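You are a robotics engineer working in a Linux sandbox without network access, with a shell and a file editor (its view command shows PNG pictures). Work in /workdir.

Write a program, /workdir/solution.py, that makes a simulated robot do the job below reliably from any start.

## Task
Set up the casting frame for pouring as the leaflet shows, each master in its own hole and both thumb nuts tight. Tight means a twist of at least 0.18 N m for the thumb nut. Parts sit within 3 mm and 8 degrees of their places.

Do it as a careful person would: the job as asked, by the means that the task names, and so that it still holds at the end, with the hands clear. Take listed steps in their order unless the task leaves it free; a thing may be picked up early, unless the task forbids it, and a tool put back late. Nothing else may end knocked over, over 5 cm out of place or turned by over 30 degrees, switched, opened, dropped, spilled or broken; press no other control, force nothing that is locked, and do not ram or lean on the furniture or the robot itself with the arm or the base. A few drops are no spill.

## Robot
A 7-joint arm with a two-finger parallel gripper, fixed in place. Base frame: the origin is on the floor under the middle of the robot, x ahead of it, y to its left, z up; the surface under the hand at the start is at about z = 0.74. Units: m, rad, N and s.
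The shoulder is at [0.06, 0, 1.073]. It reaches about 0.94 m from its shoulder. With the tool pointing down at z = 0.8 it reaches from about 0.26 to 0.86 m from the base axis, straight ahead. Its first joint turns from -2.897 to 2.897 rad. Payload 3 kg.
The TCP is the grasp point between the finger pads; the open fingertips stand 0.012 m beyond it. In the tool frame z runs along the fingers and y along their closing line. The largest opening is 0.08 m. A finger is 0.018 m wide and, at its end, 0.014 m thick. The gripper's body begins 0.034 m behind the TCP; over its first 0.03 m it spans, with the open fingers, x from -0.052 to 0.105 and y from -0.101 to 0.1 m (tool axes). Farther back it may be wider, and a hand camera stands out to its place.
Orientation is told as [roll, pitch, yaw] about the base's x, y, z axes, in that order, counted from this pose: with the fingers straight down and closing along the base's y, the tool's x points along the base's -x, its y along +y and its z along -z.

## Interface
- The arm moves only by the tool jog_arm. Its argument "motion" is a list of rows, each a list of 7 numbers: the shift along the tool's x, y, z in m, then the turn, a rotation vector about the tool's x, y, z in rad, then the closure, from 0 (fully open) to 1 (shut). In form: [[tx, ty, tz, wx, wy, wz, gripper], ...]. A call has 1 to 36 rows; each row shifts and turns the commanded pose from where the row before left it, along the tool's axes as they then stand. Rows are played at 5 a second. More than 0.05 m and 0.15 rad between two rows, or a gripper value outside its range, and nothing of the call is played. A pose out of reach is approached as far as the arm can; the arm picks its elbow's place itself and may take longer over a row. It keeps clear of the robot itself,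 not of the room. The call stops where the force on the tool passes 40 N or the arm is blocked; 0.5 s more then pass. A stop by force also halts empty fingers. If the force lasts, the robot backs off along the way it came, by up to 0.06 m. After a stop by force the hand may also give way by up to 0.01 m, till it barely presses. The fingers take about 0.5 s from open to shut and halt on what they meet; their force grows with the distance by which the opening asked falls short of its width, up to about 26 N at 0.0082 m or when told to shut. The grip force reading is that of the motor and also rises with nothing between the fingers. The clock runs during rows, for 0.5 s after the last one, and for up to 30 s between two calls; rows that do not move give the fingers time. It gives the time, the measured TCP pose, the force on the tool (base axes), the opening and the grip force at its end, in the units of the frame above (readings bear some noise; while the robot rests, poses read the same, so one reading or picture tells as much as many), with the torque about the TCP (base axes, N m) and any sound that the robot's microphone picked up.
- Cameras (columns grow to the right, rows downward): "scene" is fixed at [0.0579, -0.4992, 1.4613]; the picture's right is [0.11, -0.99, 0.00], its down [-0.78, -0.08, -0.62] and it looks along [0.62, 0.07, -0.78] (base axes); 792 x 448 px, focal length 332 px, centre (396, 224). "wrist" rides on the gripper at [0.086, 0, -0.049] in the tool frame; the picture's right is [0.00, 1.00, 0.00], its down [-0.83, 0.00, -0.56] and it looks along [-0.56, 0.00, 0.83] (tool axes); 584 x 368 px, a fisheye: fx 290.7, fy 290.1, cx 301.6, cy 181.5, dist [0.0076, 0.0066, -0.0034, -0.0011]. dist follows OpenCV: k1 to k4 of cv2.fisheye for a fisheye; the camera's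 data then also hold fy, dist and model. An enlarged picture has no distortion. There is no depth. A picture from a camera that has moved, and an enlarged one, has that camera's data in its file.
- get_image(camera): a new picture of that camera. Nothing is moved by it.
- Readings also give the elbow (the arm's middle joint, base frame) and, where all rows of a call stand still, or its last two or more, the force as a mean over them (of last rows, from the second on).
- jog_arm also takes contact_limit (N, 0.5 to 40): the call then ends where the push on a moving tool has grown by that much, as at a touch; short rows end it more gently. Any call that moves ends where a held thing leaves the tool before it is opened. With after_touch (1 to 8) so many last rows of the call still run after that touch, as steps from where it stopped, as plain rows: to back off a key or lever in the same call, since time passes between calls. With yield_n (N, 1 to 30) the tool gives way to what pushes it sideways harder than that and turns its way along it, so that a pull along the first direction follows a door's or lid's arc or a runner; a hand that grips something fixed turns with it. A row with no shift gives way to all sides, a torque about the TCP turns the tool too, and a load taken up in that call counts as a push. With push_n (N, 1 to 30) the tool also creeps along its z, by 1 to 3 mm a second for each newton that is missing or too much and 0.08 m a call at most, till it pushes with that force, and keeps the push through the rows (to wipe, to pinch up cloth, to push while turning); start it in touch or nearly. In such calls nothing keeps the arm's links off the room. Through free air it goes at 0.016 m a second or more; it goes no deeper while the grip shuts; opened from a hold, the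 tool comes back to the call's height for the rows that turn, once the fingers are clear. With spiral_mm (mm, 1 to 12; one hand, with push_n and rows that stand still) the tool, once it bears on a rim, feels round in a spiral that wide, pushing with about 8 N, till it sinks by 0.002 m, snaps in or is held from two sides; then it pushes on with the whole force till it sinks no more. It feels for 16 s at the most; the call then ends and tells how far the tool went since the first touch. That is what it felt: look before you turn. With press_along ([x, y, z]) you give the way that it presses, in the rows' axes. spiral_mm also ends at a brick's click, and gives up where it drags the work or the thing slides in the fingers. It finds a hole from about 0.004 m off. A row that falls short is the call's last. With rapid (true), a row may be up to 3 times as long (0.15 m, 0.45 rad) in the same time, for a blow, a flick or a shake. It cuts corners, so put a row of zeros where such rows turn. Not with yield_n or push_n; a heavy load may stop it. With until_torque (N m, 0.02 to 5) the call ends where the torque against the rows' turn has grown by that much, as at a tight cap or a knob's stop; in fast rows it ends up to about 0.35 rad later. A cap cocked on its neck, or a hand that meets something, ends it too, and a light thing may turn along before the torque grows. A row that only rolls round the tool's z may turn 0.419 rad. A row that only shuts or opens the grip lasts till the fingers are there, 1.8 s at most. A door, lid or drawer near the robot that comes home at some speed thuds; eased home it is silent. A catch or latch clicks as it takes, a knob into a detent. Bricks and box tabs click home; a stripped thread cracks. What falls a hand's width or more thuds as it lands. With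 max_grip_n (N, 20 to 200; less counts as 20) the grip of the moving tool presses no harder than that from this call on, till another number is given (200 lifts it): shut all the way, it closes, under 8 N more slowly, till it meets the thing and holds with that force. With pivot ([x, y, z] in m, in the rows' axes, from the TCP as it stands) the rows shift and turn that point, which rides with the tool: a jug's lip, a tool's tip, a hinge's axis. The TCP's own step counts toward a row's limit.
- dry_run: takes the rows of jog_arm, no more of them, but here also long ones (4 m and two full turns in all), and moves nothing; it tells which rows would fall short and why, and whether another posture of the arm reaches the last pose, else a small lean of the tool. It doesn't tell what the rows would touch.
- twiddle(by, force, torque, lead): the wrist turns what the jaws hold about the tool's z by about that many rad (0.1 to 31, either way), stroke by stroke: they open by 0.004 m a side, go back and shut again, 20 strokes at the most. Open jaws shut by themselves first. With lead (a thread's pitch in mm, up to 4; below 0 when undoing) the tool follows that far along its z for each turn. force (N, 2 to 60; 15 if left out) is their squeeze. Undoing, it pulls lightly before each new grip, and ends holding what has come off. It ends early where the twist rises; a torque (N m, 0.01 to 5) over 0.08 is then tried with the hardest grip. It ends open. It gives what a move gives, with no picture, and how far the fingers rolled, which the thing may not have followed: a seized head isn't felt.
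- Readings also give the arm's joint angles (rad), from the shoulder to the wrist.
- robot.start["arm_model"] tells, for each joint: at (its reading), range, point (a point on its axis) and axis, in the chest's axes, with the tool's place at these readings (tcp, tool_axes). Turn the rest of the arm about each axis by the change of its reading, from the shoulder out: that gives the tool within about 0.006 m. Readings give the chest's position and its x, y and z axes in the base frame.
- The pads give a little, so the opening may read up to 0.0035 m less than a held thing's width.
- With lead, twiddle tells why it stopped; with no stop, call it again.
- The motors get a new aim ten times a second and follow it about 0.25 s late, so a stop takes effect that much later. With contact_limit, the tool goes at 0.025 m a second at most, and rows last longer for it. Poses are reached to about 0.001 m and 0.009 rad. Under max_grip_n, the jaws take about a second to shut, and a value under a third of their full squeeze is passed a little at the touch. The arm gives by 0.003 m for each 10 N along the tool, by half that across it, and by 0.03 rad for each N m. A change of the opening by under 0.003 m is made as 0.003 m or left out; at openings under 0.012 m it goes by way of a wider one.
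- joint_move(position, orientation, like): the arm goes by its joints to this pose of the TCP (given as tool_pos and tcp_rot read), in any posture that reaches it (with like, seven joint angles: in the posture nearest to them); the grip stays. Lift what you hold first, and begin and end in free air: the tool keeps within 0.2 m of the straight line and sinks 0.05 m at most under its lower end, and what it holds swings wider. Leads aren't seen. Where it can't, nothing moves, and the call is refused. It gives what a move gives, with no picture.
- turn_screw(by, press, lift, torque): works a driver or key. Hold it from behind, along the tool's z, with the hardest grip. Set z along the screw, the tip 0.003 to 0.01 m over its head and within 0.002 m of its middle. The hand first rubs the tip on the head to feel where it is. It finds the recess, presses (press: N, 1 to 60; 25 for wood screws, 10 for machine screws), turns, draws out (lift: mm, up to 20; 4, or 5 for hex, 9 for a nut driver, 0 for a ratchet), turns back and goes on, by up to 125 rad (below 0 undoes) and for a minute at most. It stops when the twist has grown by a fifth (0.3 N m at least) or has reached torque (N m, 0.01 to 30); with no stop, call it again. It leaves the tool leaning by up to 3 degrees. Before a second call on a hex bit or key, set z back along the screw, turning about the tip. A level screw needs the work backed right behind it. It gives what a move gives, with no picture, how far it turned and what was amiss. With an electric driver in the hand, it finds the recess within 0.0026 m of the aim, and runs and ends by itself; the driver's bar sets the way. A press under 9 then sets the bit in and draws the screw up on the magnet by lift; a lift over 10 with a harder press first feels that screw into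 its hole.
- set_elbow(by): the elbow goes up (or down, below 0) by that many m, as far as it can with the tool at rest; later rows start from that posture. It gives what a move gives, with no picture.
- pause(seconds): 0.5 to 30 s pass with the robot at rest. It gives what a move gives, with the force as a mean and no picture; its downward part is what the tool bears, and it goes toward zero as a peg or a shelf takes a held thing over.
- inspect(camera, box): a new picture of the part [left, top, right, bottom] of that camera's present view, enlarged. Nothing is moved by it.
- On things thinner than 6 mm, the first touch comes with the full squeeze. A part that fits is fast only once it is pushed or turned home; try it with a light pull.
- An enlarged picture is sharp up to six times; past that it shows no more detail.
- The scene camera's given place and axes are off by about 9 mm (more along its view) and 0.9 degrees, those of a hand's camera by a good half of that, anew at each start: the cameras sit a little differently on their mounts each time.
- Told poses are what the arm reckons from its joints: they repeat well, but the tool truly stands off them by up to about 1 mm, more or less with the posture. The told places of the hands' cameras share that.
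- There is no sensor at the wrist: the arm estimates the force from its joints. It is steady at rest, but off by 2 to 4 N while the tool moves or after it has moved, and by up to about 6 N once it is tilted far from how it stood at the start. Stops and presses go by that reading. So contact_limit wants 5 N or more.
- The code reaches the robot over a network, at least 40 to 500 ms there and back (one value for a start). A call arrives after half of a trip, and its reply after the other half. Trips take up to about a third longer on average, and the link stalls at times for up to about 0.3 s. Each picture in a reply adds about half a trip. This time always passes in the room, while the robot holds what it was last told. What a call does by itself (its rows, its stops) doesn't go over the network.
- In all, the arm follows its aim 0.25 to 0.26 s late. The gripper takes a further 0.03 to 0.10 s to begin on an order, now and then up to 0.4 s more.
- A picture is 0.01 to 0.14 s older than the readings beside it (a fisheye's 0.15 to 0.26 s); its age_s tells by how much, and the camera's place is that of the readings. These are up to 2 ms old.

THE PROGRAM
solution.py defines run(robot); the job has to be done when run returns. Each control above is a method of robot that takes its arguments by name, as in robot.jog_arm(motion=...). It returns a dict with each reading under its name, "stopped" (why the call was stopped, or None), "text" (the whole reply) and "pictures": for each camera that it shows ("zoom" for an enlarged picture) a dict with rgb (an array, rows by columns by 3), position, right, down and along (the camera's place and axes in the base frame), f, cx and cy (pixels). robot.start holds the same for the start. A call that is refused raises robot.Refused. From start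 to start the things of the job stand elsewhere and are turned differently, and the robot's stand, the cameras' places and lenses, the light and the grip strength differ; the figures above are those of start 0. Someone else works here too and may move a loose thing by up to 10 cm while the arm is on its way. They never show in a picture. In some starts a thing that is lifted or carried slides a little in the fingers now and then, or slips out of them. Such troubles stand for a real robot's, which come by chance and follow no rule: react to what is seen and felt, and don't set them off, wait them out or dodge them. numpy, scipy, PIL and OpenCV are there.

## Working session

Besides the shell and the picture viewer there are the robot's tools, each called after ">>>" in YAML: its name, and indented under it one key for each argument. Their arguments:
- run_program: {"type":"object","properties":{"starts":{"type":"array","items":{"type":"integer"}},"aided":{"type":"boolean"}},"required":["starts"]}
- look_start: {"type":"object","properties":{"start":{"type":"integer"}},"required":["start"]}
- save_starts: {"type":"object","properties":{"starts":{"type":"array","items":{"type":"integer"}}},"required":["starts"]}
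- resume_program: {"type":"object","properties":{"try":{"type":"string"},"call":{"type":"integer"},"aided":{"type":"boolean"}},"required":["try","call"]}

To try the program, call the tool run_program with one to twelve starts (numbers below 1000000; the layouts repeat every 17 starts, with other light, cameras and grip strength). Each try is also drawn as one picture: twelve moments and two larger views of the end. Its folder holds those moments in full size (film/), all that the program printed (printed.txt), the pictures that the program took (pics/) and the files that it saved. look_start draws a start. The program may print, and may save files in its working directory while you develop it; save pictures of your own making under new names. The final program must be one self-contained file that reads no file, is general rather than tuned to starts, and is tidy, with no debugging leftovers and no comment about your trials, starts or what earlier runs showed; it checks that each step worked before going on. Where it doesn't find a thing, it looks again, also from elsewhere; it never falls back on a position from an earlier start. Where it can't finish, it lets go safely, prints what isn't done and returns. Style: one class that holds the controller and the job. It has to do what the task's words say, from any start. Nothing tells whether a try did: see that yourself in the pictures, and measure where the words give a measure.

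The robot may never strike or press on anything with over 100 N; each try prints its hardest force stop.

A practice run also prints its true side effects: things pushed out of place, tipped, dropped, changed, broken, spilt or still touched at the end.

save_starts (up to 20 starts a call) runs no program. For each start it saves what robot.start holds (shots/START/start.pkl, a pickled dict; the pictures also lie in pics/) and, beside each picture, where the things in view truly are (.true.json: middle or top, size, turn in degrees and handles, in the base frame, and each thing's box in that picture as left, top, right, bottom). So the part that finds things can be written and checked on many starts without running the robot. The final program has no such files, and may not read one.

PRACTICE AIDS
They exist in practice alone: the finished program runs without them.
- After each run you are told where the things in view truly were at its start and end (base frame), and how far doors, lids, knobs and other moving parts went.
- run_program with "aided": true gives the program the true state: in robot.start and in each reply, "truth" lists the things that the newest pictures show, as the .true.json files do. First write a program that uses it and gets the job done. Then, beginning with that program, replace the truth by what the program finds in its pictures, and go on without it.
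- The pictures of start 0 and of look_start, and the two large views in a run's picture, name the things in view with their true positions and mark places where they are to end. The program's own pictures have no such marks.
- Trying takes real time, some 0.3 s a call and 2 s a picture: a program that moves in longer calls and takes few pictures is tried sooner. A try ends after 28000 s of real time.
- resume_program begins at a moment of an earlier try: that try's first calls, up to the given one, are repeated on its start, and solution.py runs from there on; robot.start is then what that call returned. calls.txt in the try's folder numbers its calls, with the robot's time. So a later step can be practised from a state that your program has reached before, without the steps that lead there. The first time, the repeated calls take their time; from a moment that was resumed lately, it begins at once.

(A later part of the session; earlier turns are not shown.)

>>> run_program:
  starts: [1065,1066,1067,1068,1069,1070,1071,1072,1073,1074]

```text
start 1065: the program ran to its end; ended at 2380 s after 1339 calls; force stops 0; side effects: none; picture: runs/038_start1065/film.png
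truly, at the start (base frame, m): casting plate middle [0.65, 0.17, 0.794], turned -93.0 degrees; locating cone middle [0.59, -0.261, 0.754], turned -68.0 degrees; owl master middle [0.503, -0.068, 0.77], turned 154.0 degrees; cat master middle [0.478, -0.134, 0.768], turned 126.0 degrees; rabbit master middle [0.796, -0.067, 0.767], turned 166.0 degrees; penguin master middle [0.812, 0.19, 0.767], turned -168.0 degrees; mushroom master middle [0.84, -0.002, 0.765], turned -6.0 degrees; pawn master middle [0.372, 0.048, 0.769], turned 99.0 degrees; locating cone middle [0.753, 0.034, 0.754], turned 174.0 degrees; long wall middle [0.683, 0.446, 0.782], turned -89.0 degrees; short wall middle [0.587, 0.444, 0.782], turned -89.0 degrees; long wall middle [0.731, 0.447, 0.782], turned -89.0 degrees; short wall middle [0.635, 0.445, 0.782], turned -89.0 degrees; clamp bar middle [0.741, -0.143, 0.746], turned 91.0 degrees; thumb nut middle [0.496, 0.018, 0.747], turned -69.0 degrees; thumb nut middle [0.449, 0.274, 0.747], turned 123.0 degrees
truly, at the end (base frame, m): casting plate middle [0.632, 0.174, 0.794], turned -92.0 degrees; locating cone middle [0.65, 0.119, 0.764], turned -27.0 degrees; owl master middle [0.612, 0.192, 0.779], turned -92.0 degrees; cat master middle [0.612, 0.154, 0.777], turned -95.0 degrees; rabbit master middle [0.612, 0.12, 0.776], turned -90.0 degrees; penguin master middle [0.655, 0.226, 0.777], turned -91.0 degrees; mushroom master middle [0.653, 0.19, 0.774], turned -92.0 degrees; pawn master middle [0.651, 0.155, 0.779], turned 112.0 degrees; locating cone middle [0.614, 0.228, 0.764], turned -38.0 degrees; long wall middle [0.587, 0.175, 0.785], turned -92.0 degrees; short wall middle [0.636, 0.252, 0.785], turned 178.0 degrees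; long wall middle [0.677, 0.172, 0.785], turned 88.0 degrees; short wall middle [0.629, 0.095, 0.785], turned 178.0 degrees; clamp bar middle [0.632, 0.173, 0.827], turned 88.0 degrees; thumb nut middle [0.636, 0.279, 0.84], turned -75.0 degrees; thumb nut middle [0.627, 0.068, 0.84], turned 55.0 degrees
Trying again: the long wall slipped out of the fingers.
Trying again: the long wall does not go home.
The casting frame is set up.

start 1066: the program ran to its end; ended at 1854 s after 911 calls; force stops 0; side effects: none; picture: runs/038_start1066/film.png
truly, at the start (base frame, m): casting plate middle [0.646, -0.008, 0.794], turned -82.0 degrees; locating cone middle [0.531, -0.169, 0.754], turned 23.0 degrees; owl master middle [0.443, -0.327, 0.77], turned 7.0 degrees; cat master middle [0.822, -0.237, 0.768], turned -14.0 degrees; rabbit master middle [0.753, -0.292, 0.767], turned -142.0 degrees; penguin master middle [0.499, -0.079, 0.767], turned 81.0 degrees; mushroom master middle [0.468, -0.25, 0.765], turned -37.0 degrees; pawn master middle [0.451, -0.377, 0.769], turned 140.0 degrees; locating cone middle [0.826, -0.073, 0.754], turned -94.0 degrees; long wall middle [0.623, 0.287, 0.782], turned -58.0 degrees; short wall middle [0.542, 0.236, 0.782], turned -58.0 degrees; long wall middle [0.663, 0.313, 0.782], turned -58.0 degrees; short wall middle [0.582, 0.262, 0.782], turned -58.0 degrees; clamp bar middle [0.847, -0.33, 0.746], turned -6.0 degrees; thumb nut middle [0.817, 0.06, 0.747], turned 153.0 degrees; thumb nut middle [0.711, -0.207, 0.747], turned 69.0 degrees
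truly, at the end (base frame, m): casting plate middle [0.641, -0.004, 0.794], turned -83.0 degrees; owl master middle [0.618, 0.011, 0.779], turned -81.0 degrees; cat master middle [0.625, -0.026, 0.777], turned -80.0 degrees; rabbit master middle [0.631, -0.06, 0.776], turned -80.0 degrees; penguin master middle [0.655, 0.052, 0.777], turned -83.0 degrees; mushroom master middle [0.659, 0.016, 0.774], turned -82.0 degrees; pawn master middle [0.663, -0.019, 0.779], turned -131.0 degrees; locating cone middle [0.615, 0.047, 0.764], turned -79.0 degrees; long wall middle [0.686, 0.002, 0.785], turned -83.0 degrees; short wall middle [0.651, -0.082, 0.785], turned -173.0 degrees; long wall middle [0.597, -0.009, 0.785], turned -83.0 degrees; short wall middle [0.631, 0.075, 0.785], turned -173.0 degrees; clamp bar middle [0.641, -0.004, 0.827], turned 97.0 degrees; thumb nut middle [0.655, -0.109, 0.84], turned -154.0 degrees; thumb nut middle [0.628, 0.101, 0.84], turned 64.0 degrees; wall holder middle [0.602, 0.274, 0.75], turned -58.0 degrees
Trying again: the short wall slipped out of the fingers.
Trying again: the thumb nut slipped out of the fingers.
The casting frame is set up.

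start 1067: the program ran to its end; ended at 1965 s after 906 calls; force stops 0; side effects: none; picture: runs/038_start1067/film.png
truly, at the start (base frame, m): casting plate middle [0.676, -0.02, 0.794], turned 1.0 degrees; locating cone middle [0.417, -0.141, 0.754], turned -150.0 degrees; owl master middle [0.476, -0.336, 0.77], turned -102.0 degrees; cat master middle [0.606, -0.159, 0.768], turned 109.0 degrees; rabbit master middle [0.691, -0.141, 0.767], turned -4.0 degrees; penguin master middle [0.5, -0.225, 0.767], turned -172.0 degrees; mushroom master middle [0.775, -0.15, 0.765], turned -152.0 degrees; pawn master middle [0.509, -0.007, 0.769], turned 36.0 degrees; locating cone middle [0.694, -0.184, 0.754], turned 125.0 degrees; long wall middle [0.712, 0.268, 0.782], turned -94.0 degrees; short wall middle [0.616, 0.274, 0.782], turned -94.0 degrees; long wall middle [0.76, 0.265, 0.782], turned -94.0 degrees; short wall middle [0.664, 0.271, 0.782], turned -94.0 degrees; clamp bar middle [0.805, -0.389, 0.746], turned 49.0 degrees; thumb nut middle [0.525, -0.149, 0.747], turned 13.0 degrees; thumb nut middle [0.777, -0.218, 0.747], turned -70.0 degrees
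truly, at the end (base frame, m): casting plate middle [0.675, -0.019, 0.794], turned 1.0 degrees; locating cone middle [0.621, -0.04, 0.764], turned 130.0 degrees; owl master middle [0.657, -0.04, 0.779], turned 2.0 degrees; cat master middle [0.695, -0.038, 0.777], turned 1.0 degrees; rabbit master middle [0.729, -0.036, 0.776], turned 1.0 degrees; penguin master middle [0.621, 0.001, 0.777], turned 0.0 degrees; mushroom master middle [0.658, 0.001, 0.774], turned 2.0 degrees; pawn master middle [0.693, 0.001, 0.779], turned 34.0 degrees; locating cone middle [0.729, 0.002, 0.764], turned -153.0 degrees; long wall middle [0.676, -0.064, 0.785], turned -179.0 degrees; short wall middle [0.754, -0.017, 0.785], turned -89.0 degrees; long wall middle [0.675, 0.026, 0.785], turned -179.0 degrees; short wall middle [0.596, -0.021, 0.785], turned -89.0 degrees; clamp bar middle [0.675, -0.019, 0.827], turned 1.0 degrees; thumb nut middle [0.781, -0.017, 0.84], turned 124.0 degrees; thumb nut middle [0.569, -0.021, 0.84], turned 158.0 degrees
Trying again: the thumb nut has been moved.
The casting frame is set up.

start 1068: the program ran to its end; ended at 2179 s after 1052 calls; force stops 0; side effects: none; picture: runs/038_start1068/film.png
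truly, at the start (base frame, m): casting plate middle [0.67, -0.035, 0.794], turned -89.0 degrees; locating cone middle [0.776, -0.112, 0.754], turned 45.0 degrees; owl master middle [0.797, -0.187, 0.77], turned -37.0 degrees; cat master middle [0.469, -0.145, 0.768], turned 74.0 degrees; rabbit master middle [0.54, -0.467, 0.767], turned -61.0 degrees; penguin master middle [0.737, -0.223, 0.767], turned 44.0 degrees; mushroom master middle [0.766, -0.281, 0.765], turned -170.0 degrees; pawn master middle [0.679, -0.456, 0.769], turned -173.0 degrees; locating cone middle [0.538, -0.147, 0.754], turned -59.0 degrees; long wall middle [0.677, 0.269, 0.782], turned -119.0 degrees; short wall middle [0.594, 0.316, 0.782], turned -119.0 degrees; long wall middle [0.719, 0.245, 0.782], turned -119.0 degrees; short wall middle [0.636, 0.292, 0.782], turned -119.0 degrees; clamp bar middle [0.766, -0.432, 0.746], turned -102.0 degrees; thumb nut middle [0.45, -0.003, 0.747], turned -59.0 degrees; thumb nut middle [0.449, -0.075, 0.747], turned -58.0 degrees
truly, at the end (base frame, m): casting plate middle [0.667, -0.034, 0.794], turned -89.0 degrees; owl master middle [0.646, -0.016, 0.779], turned -87.0 degrees; cat master middle [0.649, -0.054, 0.777], turned -88.0 degrees; rabbit master middle [0.65, -0.088, 0.776], turned -90.0 degrees; penguin master middle [0.687, 0.021, 0.777], turned -89.0 degrees; mushroom master middle [0.687, -0.016, 0.774], turned -91.0 degrees; pawn master middle [0.688, -0.051, 0.779], turned -99.0 degrees; locating cone middle [0.647, 0.02, 0.764], turned -41.0 degrees; long wall middle [0.623, -0.034, 0.785], turned -89.0 degrees; short wall middle [0.669, -0.112, 0.785], turned -179.0 degrees; long wall middle [0.713, -0.033, 0.785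], turned -89.0 degrees; short wall middle [0.667, 0.045, 0.785], turned -179.0 degrees; clamp bar middle [0.667, -0.033, 0.827], turned 91.0 degrees; thumb nut middle [0.666, 0.072, 0.84], turned -76.0 degrees; thumb nut middle [0.669, -0.14, 0.84], turned -138.0 degrees; casting frame leaflet middle [0.953, -0.103, 0.873], turned -91.0 degrees
Trying again: the rabbit does not sit in the fingers as it should.
Trying again: the rabbit does not sit in the fingers as it should.
Trying again: the rabbit does not sit in the fingers as it should.
The casting frame is set up.

start 1069: the program ran to its end; ended at 1943 s after 889 calls; force stops 0; side effects: none; picture: runs/038_start1069/film.png
truly, at the start (base frame, m): casting plate middle [0.625, -0.065, 0.794], turned -9.0 degrees; locating cone middle [0.408, -0.277, 0.754], turned 35.0 degrees; owl master middle [0.547, -0.483, 0.77], turned 131.0 degrees; cat master middle [0.603, -0.474, 0.768], turned -30.0 degrees; rabbit master middle [0.44, -0.18, 0.767], turned 66.0 degrees; penguin master middle [0.781, -0.238, 0.767], turned 106.0 degrees; mushroom master middle [0.794, -0.368, 0.765], turned -153.0 degrees; pawn master middle [0.509, -0.19, 0.769], turned 72.0 degrees; locating cone middle [0.435, -0.068, 0.754], turned 130.0 degrees; long wall middle [0.678, 0.195, 0.782], turned -74.0 degrees; short wall middle [0.586, 0.168, 0.782], turned -74.0 degrees; long wall middle [0.725, 0.208, 0.782], turned -74.0 degrees; short wall middle [0.632, 0.182, 0.782], turned -74.0 degrees; clamp bar middle [0.715, -0.325, 0.746], turned -90.0 degrees; thumb nut middle [0.462, 0.075, 0.747], turned -101.0 degrees; thumb nut middle [0.793, -0.005, 0.747], turned -31.0 degrees
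truly, at the end (base frame, m): casting plate middle [0.623, -0.064, 0.794], turned -9.0 degrees; locating cone middle [0.567, -0.076, 0.764], turned -6.0 degrees; owl master middle [0.602, -0.082, 0.779], turned -9.0 degrees; cat master middle [0.64, -0.086, 0.777], turned -7.0 degrees; rabbit master middle [0.674, -0.09, 0.776], turned -8.0 degrees; penguin master middle [0.573, -0.036, 0.777], turned -10.0 degrees; mushroom master middle [0.609, -0.042, 0.774], turned -10.0 degrees; pawn master middle [0.644, -0.047, 0.779], turned 78.0 degrees; locating cone middle [0.679, -0.052, 0.764], turned 128.0 degrees; long wall middle [0.616, -0.108, 0.785], turned 171.0 degrees; short wall middle [0.545, -0.052, 0.785], turned -99.0 degrees; long wall middle [0.63, -0.019, 0.785], turned 171.0 degrees; short wall middle [0.701, -0.076, 0.785], turned -99.0 degrees; clamp bar middle [0.623, -0.064, 0.827], turned -9.0 degrees; thumb nut middle [0.518, -0.048, 0.84], turned -151.0 degrees; thumb nut middle [0.728, -0.08, 0.84], turned -51.0 degrees
Trying again: the cone slipped out of the fingers.
Trying again: the thumb nut slipped out of the fingers.
The casting frame is set up.

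start 1070: the program ran to its end; ended at 2314 s after 999 calls; force stops 0; side effects: none; picture: runs/038_start1070/film.png
truly, at the start (base frame, m): casting plate middle [0.464, 0.54, 0.794], turned -38.0 degrees; locating cone middle [0.493, 0.298, 0.754], turned -111.0 degrees; owl master middle [0.546, 0.14, 0.77], turned -53.0 degrees; cat master middle [0.762, 0.388, 0.768], turned 173.0 degrees; rabbit master middle [0.605, 0.406, 0.767], turned -172.0 degrees; penguin master middle [0.767, 0.502, 0.767], turned 142.0 degrees; mushroom master middle [0.702, 0.129, 0.765], turned 176.0 degrees; pawn master middle [0.54, 0.622, 0.769], turned -134.0 degrees; locating cone middle [0.387, 0.332, 0.754], turned -28.0 degrees; long wall middle [0.242, 0.717, 0.782], turned -39.0 degrees; short wall middle [0.182, 0.643, 0.782], turned -39.0 degrees; long wall middle [0.273, 0.754, 0.782], turned -39.0 degrees; short wall middle [0.212, 0.68, 0.782], turned -39.0 degrees; clamp bar middle [0.735, 0.346, 0.746], turned -45.0 degrees; thumb nut middle [0.305, 0.42, 0.747], turned 161.0 degrees; thumb nut middle [0.408, 0.226, 0.747], turned 17.0 degrees
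truly, at the end (base frame, m): casting plate middle [0.462, 0.539, 0.794], turned -38.0 degrees; locating cone middle [0.407, 0.557, 0.764], turned 83.0 degrees; owl master middle [0.435, 0.534, 0.779], turned -38.0 degrees; cat master middle [0.466, 0.512, 0.777], turned -38.0 degrees; rabbit master middle [0.494, 0.492, 0.776], turned -39.0 degrees; penguin master middle [0.432, 0.589, 0.777], turned -38.0 degrees; mushroom master middle [0.461, 0.566, 0.774], turned -36.0 degrees; pawn master middle [0.489, 0.544, 0.779], turned -91.0 degrees; long wall middle [0.434, 0.504, 0.785], turned -38.0 degrees; short wall middle [0.524, 0.491, 0.785], turned -128.0 degrees; long wall middle [0.49, 0.575, 0.785], turned -38.0 degrees; short wall middle [0.4, 0.588, 0.785], turned -128.0 degrees; clamp bar middle [0.462, 0.54, 0.827], turned 142.0 degrees; thumb nut middle [0.378, 0.605, 0.84], turned 130.0 degrees; thumb nut middle [0.546, 0.474, 0.84], turned 174.0 degrees; casting frame leaflet middle [0.649, 0.75, 0.873], turned -37.0 degrees
Trying again: the thumb nut slipped out of the fingers.
The casting frame is set up.

start 1071: the program ran to its end; ended at 1601 s after 833 calls; force stops 0; side effects: none; picture: runs/038_start1071/film.png
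truly, at the start (base frame, m): casting plate middle [0.638, -0.043, 0.794], turned -88.0 degrees; locating cone middle [0.802, -0.122, 0.754], turned 135.0 degrees; owl master middle [0.618, -0.555, 0.77], turned 51.0 degrees; cat master middle [0.567, -0.214, 0.768], turned -113.0 degrees; rabbit master middle [0.501, -0.138, 0.767], turned 132.0 degrees; penguin master middle [0.784, -0.413, 0.767], turned -34.0 degrees; mushroom master middle [0.739, -0.293, 0.765], turned -140.0 degrees; pawn master middle [0.707, -0.37, 0.769], turned -22.0 degrees; locating cone middle [0.665, -0.511, 0.754], turned 177.0 degrees; long wall middle [0.657, 0.231, 0.782], turned -101.0 degrees; short wall middle [0.563, 0.25, 0.782], turned -101.0 degrees; long wall middle [0.704, 0.221, 0.782], turned -101.0 degrees; short wall middle [0.61, 0.24, 0.782], turned -101.0 degrees; clamp bar middle [0.457, -0.367, 0.746], turned 107.0 degrees; thumb nut middle [0.457, 0.14, 0.747], turned 84.0 degrees; thumb nut middle [0.802, -0.057, 0.747], turned 137.0 degrees
truly, at the end (base frame, m): casting plate middle [0.636, -0.043, 0.794], turned -88.0 degrees; owl master middle [0.615, -0.026, 0.779], turned -88.0 degrees; cat master middle [0.618, -0.064, 0.777], turned -88.0 degrees; rabbit master middle [0.621, -0.097, 0.776], turned -88.0 degrees; penguin master middle [0.655, 0.012, 0.777], turned -87.0 degrees; mushroom master middle [0.656, -0.025, 0.774], turned -89.0 degrees; pawn master middle [0.657, -0.06, 0.779], turned 54.0 degrees; locating cone middle [0.614, 0.01, 0.764], turned -169.0 degrees; long wall middle [0.591, -0.044, 0.785], turned -88.0 degrees; short wall middle [0.639, -0.122, 0.785], turned -178.0 degrees; long wall middle [0.681, -0.041, 0.785],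 turned -88.0 degrees; short wall middle [0.633, 0.036, 0.785], turned -178.0 degrees; clamp bar middle [0.636, -0.043, 0.827], turned -88.0 degrees; thumb nut middle [0.64, -0.149, 0.84], turned 89.0 degrees; thumb nut middle [0.632, 0.063, 0.84], turned 9.0 degrees; wall holder middle [0.634, 0.235, 0.75], turned -101.0 degrees
The casting frame is set up.

start 1072: the program ran to its end; ended at 2462 s after 1169 calls; force stops 0; side effects: none; picture: runs/038_start1072/film.png
truly, at the start (base frame, m): casting plate middle [0.633, -0.095, 0.794], turned -99.0 degrees; locating cone middle [0.805, -0.371, 0.754], turned 82.0 degrees; owl master middle [0.424, -0.35, 0.77], turned -140.0 degrees; cat master middle [0.779, -0.215, 0.768], turned -67.0 degrees; rabbit master middle [0.502, -0.34, 0.767], turned 150.0 degrees; penguin master middle [0.806, -0.48, 0.767], turned -4.0 degrees; mushroom master middle [0.672, -0.432, 0.759], turned 54.0 degrees; pawn master middle [0.759, -0.052, 0.769], turned 38.0 degrees; locating cone middle [0.517, -0.26, 0.754], turned 29.0 degrees; long wall middle [0.678, 0.182, 0.782], turned -84.0 degrees; short wall middle [0.583, 0.172, 0.782], turned -84.0 degrees; long wall middle [0.726, 0.187, 0.782], turned -84.0 degrees; short wall middle [0.631, 0.177, 0.782], turned -84.0 degrees; clamp bar middle [0.717, -0.371, 0.746], turned -94.0 degrees; thumb nut middle [0.477, -0.083, 0.747], turned 176.0 degrees; thumb nut middle [0.454, 0.017, 0.747], turned -88.0 degrees
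truly, at the end (base frame, m): casting plate middle [0.63, -0.093, 0.794], turned -99.0 degrees; owl master middle [0.612, -0.072, 0.779], turned -98.0 degrees; cat master middle [0.609, -0.11, 0.777], turned -99.0 degrees; rabbit master middle [0.605, -0.144, 0.776], turned -100.0 degrees; penguin master middle [0.659, -0.043, 0.777], turned -98.0 degrees; mushroom master middle [0.653, -0.079, 0.774], turned -95.0 degrees; pawn master middle [0.648, -0.114, 0.779], turned 84.0 degrees; locating cone middle [0.619, -0.037, 0.764], turned -96.0 degrees; long wall middle [0.675, -0.1, 0.785], turned -99.0 degrees; short wall middle [0.642, -0.015, 0.785], turned 171.0 degrees; long wall middle [0.586, -0.086, 0.785], turned -99.0 degrees; short wall middle [0.619, -0.171, 0.785], turned -9.0 degrees; clamp bar middle [0.63, -0.093, 0.827], turned 82.0 degrees; thumb nut middle [0.646, 0.012, 0.84], turned 161.0 degrees; thumb nut middle [0.614, -0.198, 0.84], turned -171.0 degrees; wall holder middle [0.575, 0.161, 0.75], turned -86.0 degrees
Trying again: the cone has been moved.
Trying again: the cone slipped out of the fingers.
Trying again: the short wall slipped out of the fingers.
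Trying again: the short wall slipped out of the fingers.
The casting frame is set up.

start 1073: the program ran to its end; ended at 2155 s after 919 calls; force stops 0; side effects: none; picture: runs/038_start1073/film.png
truly, at the start (base frame, m): casting plate middle [0.754, -0.118, 0.794], turned 0.0 degrees; locating cone middle [0.464, -0.407, 0.754], turned -129.0 degrees; owl master middle [0.513, -0.228, 0.77], turned 154.0 degrees; cat master middle [0.583, -0.457, 0.768], turned -13.0 degrees; rabbit master middle [0.764, -0.38, 0.767], turned 102.0 degrees; penguin master middle [0.49, -0.044, 0.767], turned -159.0 degrees; mushroom master middle [0.677, -0.465, 0.765], turned -29.0 degrees; pawn master middle [0.557, -0.1, 0.769], turned 117.0 degrees; locating cone middle [0.868, -0.228, 0.754], turned -2.0 degrees; long wall middle [0.691, 0.286, 0.782], turned -85.0 degrees; short wall middle [0.595, 0.278, 0.782], turned -85.0 degrees; long wall middle [0.739, 0.289, 0.782], turned -85.0 degrees; short wall middle [0.643, 0.282, 0.782], turned -85.0 degrees; clamp bar middle [0.802, -0.42, 0.746], turned -98.0 degrees; thumb nut middle [0.767, -0.003, 0.747], turned -49.0 degrees; thumb nut middle [0.574, 0.028, 0.747], turned -119.0 degrees
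truly, at the end (base frame, m): casting plate middle [0.727, -0.115, 0.794], turned 1.0 degrees; locating cone middle [0.781, -0.094, 0.764], turned -89.0 degrees; owl master middle [0.71, -0.136, 0.779], turned 0.0 degrees; cat master middle [0.747, -0.134, 0.777], turned 4.0 degrees; rabbit master middle [0.781, -0.132, 0.776], turned 1.0 degrees; penguin master middle [0.673, -0.095, 0.777], turned 1.0 degrees; mushroom master middle [0.71, -0.096, 0.774], turned 2.0 degrees; pawn master middle [0.745, -0.095, 0.779], turned 132.0 degrees; locating cone middle [0.674, -0.136, 0.764], turned 76.0 degrees; long wall middle [0.728, -0.16, 0.785], turned -179.0 degrees; short wall middle [0.806, -0.114, 0.785], turned -89.0 degrees; long wall middle [0.727, -0.07, 0.785], turned -179.0 degrees; short wall middle [0.649, -0.116, 0.785], turned 91.0 degrees; clamp bar middle [0.728, -0.115, 0.827], turned 1.0 degrees; thumb nut middle [0.621, -0.117, 0.84], turned -5.0 degrees; thumb nut middle [0.833, -0.114, 0.84], turned 171.0 degrees
The casting frame is set up.

start 1074: the program ran to its end; ended at 1789 s after 876 calls; force stops 0; side effects: none; picture: runs/038_start1074/film.png
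truly, at the start (base frame, m): casting plate middle [0.615, -0.086, 0.794], turned -95.0 degrees; locating cone middle [0.525, -0.406, 0.754], turned 168.0 degrees; owl master middle [0.368, -0.259, 0.77], turned -138.0 degrees; cat master middle [0.795, -0.327, 0.768], turned 70.0 degrees; rabbit master middle [0.785, -0.168, 0.767], turned 171.0 degrees; penguin master middle [0.494, -0.25, 0.767], turned 12.0 degrees; mushroom master middle [0.799, -0.394, 0.765], turned -170.0 degrees; pawn master middle [0.46, -0.326, 0.769], turned -146.0 degrees; locating cone middle [0.679, -0.301, 0.754], turned 116.0 degrees; long wall middle [0.659, 0.18, 0.782], turned -82.0 degrees; short wall middle [0.564, 0.167, 0.782], turned -82.0 degrees; long wall middle [0.707, 0.186, 0.782], turned -82.0 degrees; short wall middle [0.611, 0.174, 0.782], turned -82.0 degrees; clamp bar middle [0.721, -0.35, 0.746], turned -107.0 degrees; thumb nut middle [0.475, 0.122, 0.747], turned 61.0 degrees; thumb nut middle [0.764, -0.038, 0.747], turned -89.0 degrees
truly, at the end (base frame, m): casting plate middle [0.611, -0.084, 0.794], turned -95.0 degrees; owl master middle [0.592, -0.064, 0.779], turned -95.0 degrees; cat master middle [0.591, -0.102, 0.777], turned -95.0 degrees; rabbit master middle [0.589, -0.136, 0.776], turned -94.0 degrees; penguin master middle [0.636, -0.032, 0.777], turned -94.0 degrees; mushroom master middle [0.633, -0.068, 0.774], turned -95.0 degrees; pawn master middle [0.63, -0.103, 0.779], turned -69.0 degrees; locating cone middle [0.596, -0.028, 0.764], turned 140.0 degrees; long wall middle [0.656, -0.087, 0.785], turned -95.0 degrees; short wall middle [0.618, -0.005, 0.785], turned 175.0 degrees; long wall middle [0.567, -0.08, 0.785], turned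 -95.0 degrees; short wall middle [0.605, -0.162, 0.785], turned 175.0 degrees; clamp bar middle [0.611, -0.084, 0.827], turned -94.0 degrees; thumb nut middle [0.603, -0.189, 0.84], turned -37.0 degrees; thumb nut middle [0.62, 0.022, 0.84], turned -132.0 degrees; wall holder middle [0.635, 0.177, 0.75], turned -82.0 degrees
The casting frame is set up.
```

```bash
cd /workdir && ls runs/038_start1072 | grep -v "^v_\|^state_"; cut -c1-180 runs/038_start1072/log.txt | grep -v " lower False\| fit v\|fit_plate\|empty_hand\|is_home True" | grep -n "wall\|Setback\|!" | head -60
```

```text
calls.txt
film
film.png
log.txt
pics
printed.txt
solution.py
start.pkl
14: 246.9 #113       ! jog_arm stopped in row 11: the force on the tool changed by as much  force: [0.7, 1.9, -0.9] wrist_torque: [-0.33, 0.0, -0.12] width: 0.0188
24: 318.5 #151       ! jog_arm stopped in row 11: the force on the tool changed by as much  force: [1.6, 0.1, 1.0] wrist_torque: [-0.29, 0.19, -0.08] width: 0.0244
33: 398.3 #186       ! jog_arm stopped in row 8: the force on the tool changed by as much a force: [0.0, 2.0, -0.1] wrist_torque: [-0.45, 0.1, 0.18] width: 0.0248
42: 455.5 #217       ! jog_arm stopped in row 13: the force on the tool changed by as much  force: [0.6, 0.2, -1.7] wrist_torque: [0.07, 0.03, -0.07] width: 0.0248
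52: 517.4 #255       ! jog_arm stopped in row 12: the force on the tool changed by as much  force: [0.0, 0.5, 2.8] wrist_torque: [-0.09, -0.27, -0.02] width: 0.0125
61: 575.8 #288       ! jog_arm stopped in row 7: the force on the tool changed by as much a force: [-1.2, 1.9, 1.5] wrist_torque: [-0.12, -0.11, 0.15] width: 0.0185
67: 622.6 #310       ! jog_arm stopped in row 16: the held thing left the tool; the command force: [-0.8, 3.8, -1.0] wrist_torque: [-0.3, 0.22, 0.28] width: 0.0 heard: thud
77: 749.3 #367       ! jog_arm stopped in row 9: the force on the tool changed by as much a force: [0.9, 0.6, -1.2] wrist_torque: [-0.14, -0.07, -0.02] width: 0.0188
84: 800.4 #394       ! jog_arm stopped in row 8: the force on the tool changed by as much a force: [-0.4, 1.0, 0.6] wrist_torque: [-0.04, -0.18, 0.28] width: 0.0185
92: 861.5 #427       ! jog_arm stopped in row 11: the force on the tool changed by as much  force: [-1.2, 1.7, 1.2] wrist_torque: [-0.08, -0.22, 0.14] width: 0.0185
102: 935.6 #465       ! jog_arm stopped in row 13: the force on the tool changed by as much  force: [1.2, -0.9, -0.9] wrist_torque: [-0.03, -0.01, 0.0] width: 0.0096
112:1003.1 #503       ! jog_arm stopped in row 11: the force on the tool changed by as much  force: [-0.3, 1.8, 0.8] wrist_torque: [-0.18, 0.06, 0.09] width: 0.0254
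122:1069.9 #541       ! jog_arm stopped in row 12: the force on the tool changed by as much  force: [1.1, -0.1, 0.6] wrist_torque: [0.01, 0.14, -0.03] width: 0.0132
128:1097.0 #557  ===== long wall move 0 8 real 1025
134:1146.7 #585       ! jog_arm stopped in row 15: the force on the tool changed by as much  force: [3.0, -1.4, -1.2] wrist_torque: [0.21, 0.24, -0.01] width: 0.0056
136:1152.7 #589  ===== long wall move 1 8 real 1098
138:1162.9 #595  ===== long wall move 0 9 real 1112
144:1208.4 #623       ! jog_arm stopped in row 13: the force on the tool changed by as much  force: [-0.2, -0.3, 0.3] wrist_torque: [-0.15, -0.12, -0.08] width: 0.0056
146:1214.4 #627  ===== long wall move 1 9 real 1173
150:1234.1 #639  ===== short wall move 0 10 real 1191
154:1266.2 #656       ! jog_arm stopped in row 7: the held thing left the tool; the commande force: [-0.1, 0.8, -0.9] wrist_torque: [-0.26, -0.03, 0.02] width: 0.0 heard: thud
155:1266.2 #656  SETBACK in travel the short wall slipped out of the fingers
156:1306.3 #684  spot_parts v201 missing [] tilted ['short wall[662.5 143.1 763.5 y-85.7 t90.4]', 'thumb nut[454.5 19.5 744.0 y17.1 t20.5]']
159:1327.7 #690  ===== short wall move 1 10 real 1278
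162:1348.8 #702  plan_parking short wall None
165:1367.0 #713       ! jog_arm stopped in row 5: the held thing left the tool; the commande force: [-0.8, 1.2, -0.5] wrist_torque: [-0.18, -0.1, -0.12] width: 0.0
166:1367.0 #713  SETBACK in travel the short wall slipped out of the fingers
167:1407.1 #741  spot_parts v224 missing [] tilted ['short wall[546.8 129.4 762.4 y91.9 t90.1]', 'short wall[504.9 170.7 764.7 y84.7 t81.4]', 'thumb nut[453.3 19.0 744.3 y-16.7 t18.9]'
170:1433.8 #747  ===== short wall move 2 10 real 1390
172:1444.9 #753  plan_parking short wall None
173:1453.7 #757       ! joint_move  force: [1.6, 0.5, -0.3] wrist_torque: [-0.07, 0.23, -0.09] width: 0.0795 joint angles: [0.216, 0.031, 0.082, 2.356, -0.122, 0.812, -0.953]
176:1462.8 #763  plan_parking short wall at [-15.   10.4  36. ] pitch 90 w 72.0 goal [356.0 370.0 800.8 y0.0 t90.0]
179:1496.0 #780       ! jog_arm stopped in row 7: the force on the tool changed by as much a force: [1.2, 5.1, 1.6] wrist_torque: [0.08, -0.17, -0.13] width: 0.0709
181:1502.3 #784  ===== short wall move 3 10 real 1456
183:1515.3 #790  plan_parking short wall at [-15.   10.4  36. ] pitch 90 w 72.0 goal [389.2 -316.7 800.8 y-15.0 t90.0]
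186:1551.3 #807       ! jog_arm stopped in row 7: the force on the tool changed by as much a force: [0.3, 2.9, 1.1] wrist_torque: [0.1, 0.01, 0.15] width: 0.0709
188:1557.6 #811  ===== short wall move 4 10 real 1504
194:1619.2 #839       ! jog_arm stopped in row 29: the force on the tool changed by as much  force: [0.3, 0.5, 1.3] wrist_torque: [-0.05, -0.28, -0.15] width: 0.0056
196:1625.2 #843  ===== short wall move 5 10 real 1594
198:1636.0 #849  ===== short wall move 0 11 real 1604
204:1698.9 #877       ! jog_arm stopped in row 29: the force on the tool changed by as much  force: [-1.3, 0.3, 2.0] wrist_torque: [0.07, -0.02, -0.01] width: 0.0053
206:1704.8 #881  ===== short wall move 1 11 real 1686
216:1780.5 #921       ! jog_arm stopped in row 29: the force on the tool changed by as much  force: [1.1, -0.6, 1.5] wrist_torque: [0.17, 0.2, -0.12] width: 0.0198
228:1850.0 #965       ! jog_arm stopped in row 9: the force on the tool changed by as much a force: [-0.7, 0.4, 0.9] wrist_torque: [0.0, -0.04, -0.02] width: 0.029
238:1910.8 #1003       ! jog_arm stopped in row 10: the force on the tool changed by as much  force: [0.0, -0.7, 3.1] wrist_torque: [-0.02, -0.04, -0.16] width: 0.0287
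247:1999.3 #1030       ! twiddle  force: [0.2, -0.5, -2.7] wrist_torque: [0.15, 0.27, -0.19] width: 0.0449 fingers rolled: 12.008
249:2042.8 #1034       ! twiddle  force: [-0.1, -1.5, -0.5] wrist_torque: [0.01, -0.04, -0.27] width: 0.0449 fingers rolled: 12.008
251:2093.2 #1038       ! twiddle  force: [2.7, -1.2, -0.1] wrist_torque: [0.06, 0.37, -0.21] width: 0.0449 fingers rolled: 11.38
255:2159.9 #1052       ! twiddle  force: [0.8, -1.4, -0.2] wrist_torque: [0.15, 0.03, -0.14] width: 0.0455 fingers rolled: 12.008
257:2204.6 #1056       ! twiddle  force: [-0.7, 0.1, 0.0] wrist_torque: [-0.05, 0.01, 0.0] width: 0.0455 fingers rolled: 12.008
259:2256.0 #1060       ! twiddle  force: [-2.9, -0.3, -0.6] wrist_torque: [0.06, -0.1, -0.13] width: 0.0455 fingers rolled: 10.036
262:2290.9 #1078       ! jog_arm stopped in row 11: the torque grew by the amount asked; the  force: [-0.6, -0.5, -0.5] wrist_torque: [0.22, 0.23, -0.17] width: 0.0287
265:2323.3 #1094       ! jog_arm  force: [-1.1, -3.9, 3.2] wrist_torque: [0.14, 0.03, 0.04] width: 0.0287
268:2352.5 #1110       ! jog_arm stopped in row 2: the torque grew by the amount asked; the c force: [-0.2, -1.4, -0.4] wrist_torque: [0.04, -0.14, -0.22] width: 0.0287
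271:2383.7 #1126       ! jog_arm stopped in row 6: the torque grew by the amount asked; the c force: [-0.2, -0.3, -2.0] wrist_torque: [-0.03, 0.01, -0.24] width: 0.0287
274:2413.2 #1142       ! jog_arm stopped in row 2: the torque grew by the amount asked; the c force: [-1.6, 0.0, -0.8] wrist_torque: [-0.18, -0.11, -0.26] width: 0.0287
277:2443.9 #1158       ! jog_arm stopped in row 5: the torque grew by the amount asked; the c force: [-0.6, -0.9, -2.8] wrist_torque: [-0.23, 0.28, -0.37] width: 0.0287
282:2462.1 #1169  stand_clear long wall [-0.2 -0.1 0.4 y-0.0 t0.3] long wall [-0.1 0.3 0.6 y-0.0 t0.1] short wall [-0.1 0.4 0.0 y0.2 t0.3] short wall [-0.0 -0.4 -0.1 y0.1 t0.2] clamp b
```

```bash
cd /workdir && cut -c1-180 runs/038_start1068/log.txt | grep -v " lower False\|fit_plate\|empty_hand\|is_home True" | awk '/===== rabbit/{f=1} /===== owl/{f=0} f' | head -90
```

```text
 450.0 #238  ===== rabbit move 0 5 real 501
 463.1 #244  fit_anew v79 [538.8 -467.9 739.7 y-61.5 t0.1] 0.93
 463.1 #244  plan_placing at [-0.  -6.8 43.8] pitch 12 w 10.7 goal [651.3 -88.7 749.3 y-89.1 t0.0]
 469.4 #247  fit v82 0.96 moved [-0.2 0.3 0.0 y0.0 t0.0]
 481.9 #254  pick width 9.7 force [-0.1, 0.3, -0.7] [ 2.8 -0.2 44.8] [ -9.8   9.5 -89.5]
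 486.6 #256  fit v83 0.30 moved [0.6 -0.6 -0.2 y0.3 t1.1]
 486.6 #256  fit v83 0.26 moved [0.6 0.2 -0.1 y-0.3 t3.0]
 486.6 #256  fit v83 0.17 moved [-0.7 6.1 1.3 y-4.7 t6.7]
 486.6 #256  fit v83 0.31 moved [0.6 -0.5 1.2 y0.2 t1.2]
 486.6 #256  fit v83 0.20 moved [0.7 -3.2 1.8 y1.3 t5.4]
 486.6 #256  fit v83 0.16 moved [0.7 -2.1 1.2 y0.8 t3.7]
 486.6 #256  fit v83 0.16 moved [0.6 0.8 0.5 y-0.4 t2.2]
 486.6 #256  fit v83 0.14 moved [0.7 0.4 1.2 y0.5 t1.8]
 486.6 #256  fit v83 0.12 moved [0.8 -0.1 1.4 y-0.5 t1.6]
 486.6 #256  fit v83 0.11 moved [0.8 -0.9 2.4 y-0.4 t1.4]
 486.6 #256  SETBACK in measure_held the rabbit does not sit in the fingers as it should
 489.0 #257  plan_parking rabbit at [-0.  -7.2 46.3] pitch 12 w 11.7 goal [424.0 -322.0 739.3 y-120.0 t0.0]
 501.8 #263       ! jog_arm stopped in row 8: the force on the tool changed by as much a force: [-1.4, -0.3, 1.8] wrist_torque: [0.05, -0.13, 0.09] width: 0.0097
 508.2 #267  set_down 
 548.3 #294  spot_parts v84 missing [] tilted ['thumb nut[449.4 -5.8 743.3 y-5.4 t16.6]', 'thumb nut[448.1 -72.0 744.1 y-17.1 t20.2]']
 548.3 #294  ===== review
 571.6 #300  fit v97 0.79 moved [0.2 -0.2 0.7 y-0.0 t0.6]
 571.6 #300  fit v97 0.89 moved [0.1 -0.3 0.4 y-0.9 t1.2]
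 571.6 #300  fit v97 0.93 moved [-0.1 -0.0 0.6 y0.1 t0.3]
 571.6 #300  fit v97 0.90 moved [-0.2 -0.2 0.3 y-0.2 t0.2]
 571.6 #300  fit v97 0.77 moved [-0.0 -0.2 0.5 y0.1 t0.9]
 571.6 #300  review []
 571.6 #300  ===== rabbit move 1 5 real 594
 584.3 #306  fit_anew v100 [423.1 -322.0 739.7 y-120.8 t0.1] 0.92
 584.3 #306  plan_placing at [-0.  -6.8 43.8] pitch 12 w 10.7 goal [651.1 -88.6 749.3 y-89.1 t0.0]
 592.6 #309  fit v103 0.94 moved [-0.2 0.1 -0.0 y0.1 t0.0]
 604.1 #316  pick width 10.1 force [-1.6, -0.2, -1.4] [ 2.   0.2 43.9] [ -9.3   9.9 -89.9]
 608.6 #318  fit v104 0.21 moved [-0.4 -0.1 0.0 y0.4 t0.7]
 608.6 #318  fit v104 0.21 moved [-0.4 -0.1 -0.1 y0.4 t0.9]
 608.6 #318  fit v104 0.09 moved [-0.4 -1.6 4.2 y-3.8 t3.7]
 608.6 #318  fit v104 0.21 moved [-0.4 -0.1 1.5 y0.1 t0.8]
 608.6 #318  fit v104 0.13 moved [-0.3 -2.8 2.2 y1.2 t5.3]
 608.6 #318  fit v104 0.08 moved [-0.3 -2.0 0.9 y1.6 t2.4]
 608.6 #318  fit v104 0.08 moved [-0.4 -1.1 0.9 y-0.4 t1.7]
 608.6 #318  fit v104 0.07 moved [-0.4 1.1 0.6 y0.4 t2.8]
 608.6 #318  fit v104 0.06 moved [-0.4 -0.2 0.9 y-0.4 t0.6]
 608.6 #318  fit v104 0.06 moved [-0.4 -0.4 2.2 y-0.5 t0.5]
 608.6 #318  SETBACK in measure_held the rabbit does not sit in the fingers as it should
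 610.9 #319  plan_parking rabbit at [-0.1 -7.8 45.3] pitch 12 w 11.7 goal [436.0 -462.0 739.3 y-135.0 t0.0]
 623.2 #325       ! jog_arm stopped in row 8: the force on the tool changed by as much a force: [-1.2, 0.7, 1.2] wrist_torque: [-0.15, -0.09, 0.13] width: 0.0097
 629.4 #329  set_down 
 670.2 #356  spot_parts v105 missing [] tilted ['thumb nut[450.6 -6.6 743.6 y-15.8 t23.0]', 'thumb nut[448.5 -71.7 744.6 y17.6 t21.4]']
 670.2 #356  ===== review
 701.1 #362  fit v118 0.77 moved [0.3 -0.0 0.1 y0.0 t0.6]
 701.1 #362  fit v118 0.90 moved [-0.1 -0.2 0.0 y-1.5 t1.3]
 701.1 #362  fit v118 0.93 moved [-0.2 0.1 0.1 y0.2 t0.1]
 701.1 #362  fit v118 0.91 moved [-0.2 0.0 -0.1 y0.2 t0.2]
 701.1 #362  fit v118 0.74 moved [-0.1 -0.2 0.0 y0.0 t0.6]
 701.1 #362  review []
 701.1 #362  ===== rabbit move 2 5 real 700
 713.8 #368  fit_anew v121 [436.2 -462.4 739.7 y-134.4 t0.1] 0.94
 713.8 #368  plan_placing at [-0.  -1.5 33. ] pitch 24 w 15.8 goal [651.2 -88.6 749.3 y-89.1 t0.0]
 721.4 #371  fit v124 0.95 moved [-0.0 -0.0 -0.0 y0.1 t0.0]
 734.0 #378  pick width 14.8 force [-1.0, -0.7, 1.3] [12.3  0.1 30.9] [-18.4  18.9 -88.6]
 738.5 #380  fit v125 0.20 moved [-0.0 -0.0 -0.1 y0.0 t0.2]
 738.5 #380  fit v125 0.20 moved [0.6 25.5 8.4 y1.9 t36.0]
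 738.5 #380  fit v125 0.13 moved [2.1 28.9 -1.5 y-3.4 t26.2]
 738.5 #380  fit v125 0.20 moved [-0.0 -0.0 1.4 y0.2 t0.4]
 738.5 #380  fit v125 0.12 moved [0.0 -1.3 1.3 y1.6 t0.8]
 738.5 #380  fit v125 0.09 moved [-0.0 0.3 1.3 y0.9 t1.0]
 738.5 #380  fit v125 0.07 moved [0.0 -1.1 0.5 y0.6 t1.1]
 738.5 #380  fit v125 0.07 moved [-0.1 -0.1 0.8 y-0.5 t0.2]
 738.5 #380  fit v125 0.06 moved [-0.1 0.3 0.1 y1.2 t1.7]
 738.5 #380  fit v125 0.05 moved [0.3 -0.8 0.1 y1.4 t0.4]
 738.5 #380  SETBACK in measure_held the rabbit does not sit in the fingers as it should
 740.8 #381  plan_parking rabbit at [-0.1 -2.  35.1] pitch 24 w 16.8 goal [424.0 -322.0 739.3 y-120.0 t0.0]
 753.8 #387       ! jog_arm stopped in row 7: the force on the tool changed by as much a force: [-1.1, -0.5, 2.8] wrist_torque: [0.04, 0.04, 0.25] width: 0.0148
 760.4 #391  set_down 
 801.1 #418  spot_parts v126 missing [] tilted ['thumb nut[449.6 -6.3 743.2 y19.0 t21.3]', 'thumb nut[448.6 -72.2 742.9 y24.8 t20.1]']
 801.1 #418  ===== review
 824.6 #424  fit v139 0.78 moved [0.4 -0.0 0.0 y-0.0 t0.5]
 824.6 #424  fit v139 0.90 moved [-0.1 -0.1 -0.2 y-0.5 t1.3]
 824.6 #424  fit v139 0.91 moved [-0.3 0.2 -0.1 y0.1 t0.2]
 824.6 #424  fit v139 0.91 moved [-0.1 0.1 -0.3 y0.1 t0.1]
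 824.6 #424  fit v139 0.74 moved [-0.2 -0.1 -0.0 y0.1 t0.9]
 824.6 #424  review []
 824.6 #424  ===== rabbit move 3 5 real 797
 837.3 #430  fit_anew v142 [423.5 -321.8 739.5 y-119.0 t0.1] 0.91
 837.3 #430  plan_placing at [-0.6 -1.9 23.6] pitch 12 w 19.9 goal [651.2 -88.8 749.3 y-89.1 t0.0]
 844.8 #433  fit v145 0.96 moved [-0.2 0.3 -0.0 y-0.1 t0.0]
 857.2 #440  pick width 18.7 force [-0.3, -0.2, -0.2] [ 3.  -0.  23.8] [ -7.9  10.2 -74.7]
 862.0 #442  fit v146 0.54 moved [0.0 0.3 0.4 y-0.9 t1.0]
 862.0 #442  fit v146 0.28 moved [-0.4 4.4 -1.0 y-3.3 t28.1]
 862.0 #442  fit v146 0.34 moved [4.7 25.7 -3.6 y0.4 t22.7]
 862.0 #442  fit v146 0.54 moved [-0.1 0.1 2.0 y-1.1 t0.9]
```

```bash
cd /workdir/dev && cat sh.py && python3 sh.py 038_start1068 2 500 83 104 125 146
```

```text
# sh.py run cols size n... : pictures with the believed poses drawn in
from off import *
a=sys.argv[1:]; ims=[]
for n in a[3:]:
    s,v=L(a[0],int(n)); im=np.ascontiguousarray(v.rgb[...,::-1])
    for p in s.parts:
        T=v.tool@s.in_hand if p is s.held else p.pose
        if T is not None: draw(s,v,p.kind,T,(0,255,255) if p is not s.held else (255,0,255),im)
    im=np.ascontiguousarray(im[::-1,::-1]); cv2.putText(im,f'{n} {v.tag}',(5,25),0,0.9,(255,255,255),2); ims.append(im)
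mont(ims,'../m.png',int(a[1]),False,int(a[2]) or None)
```

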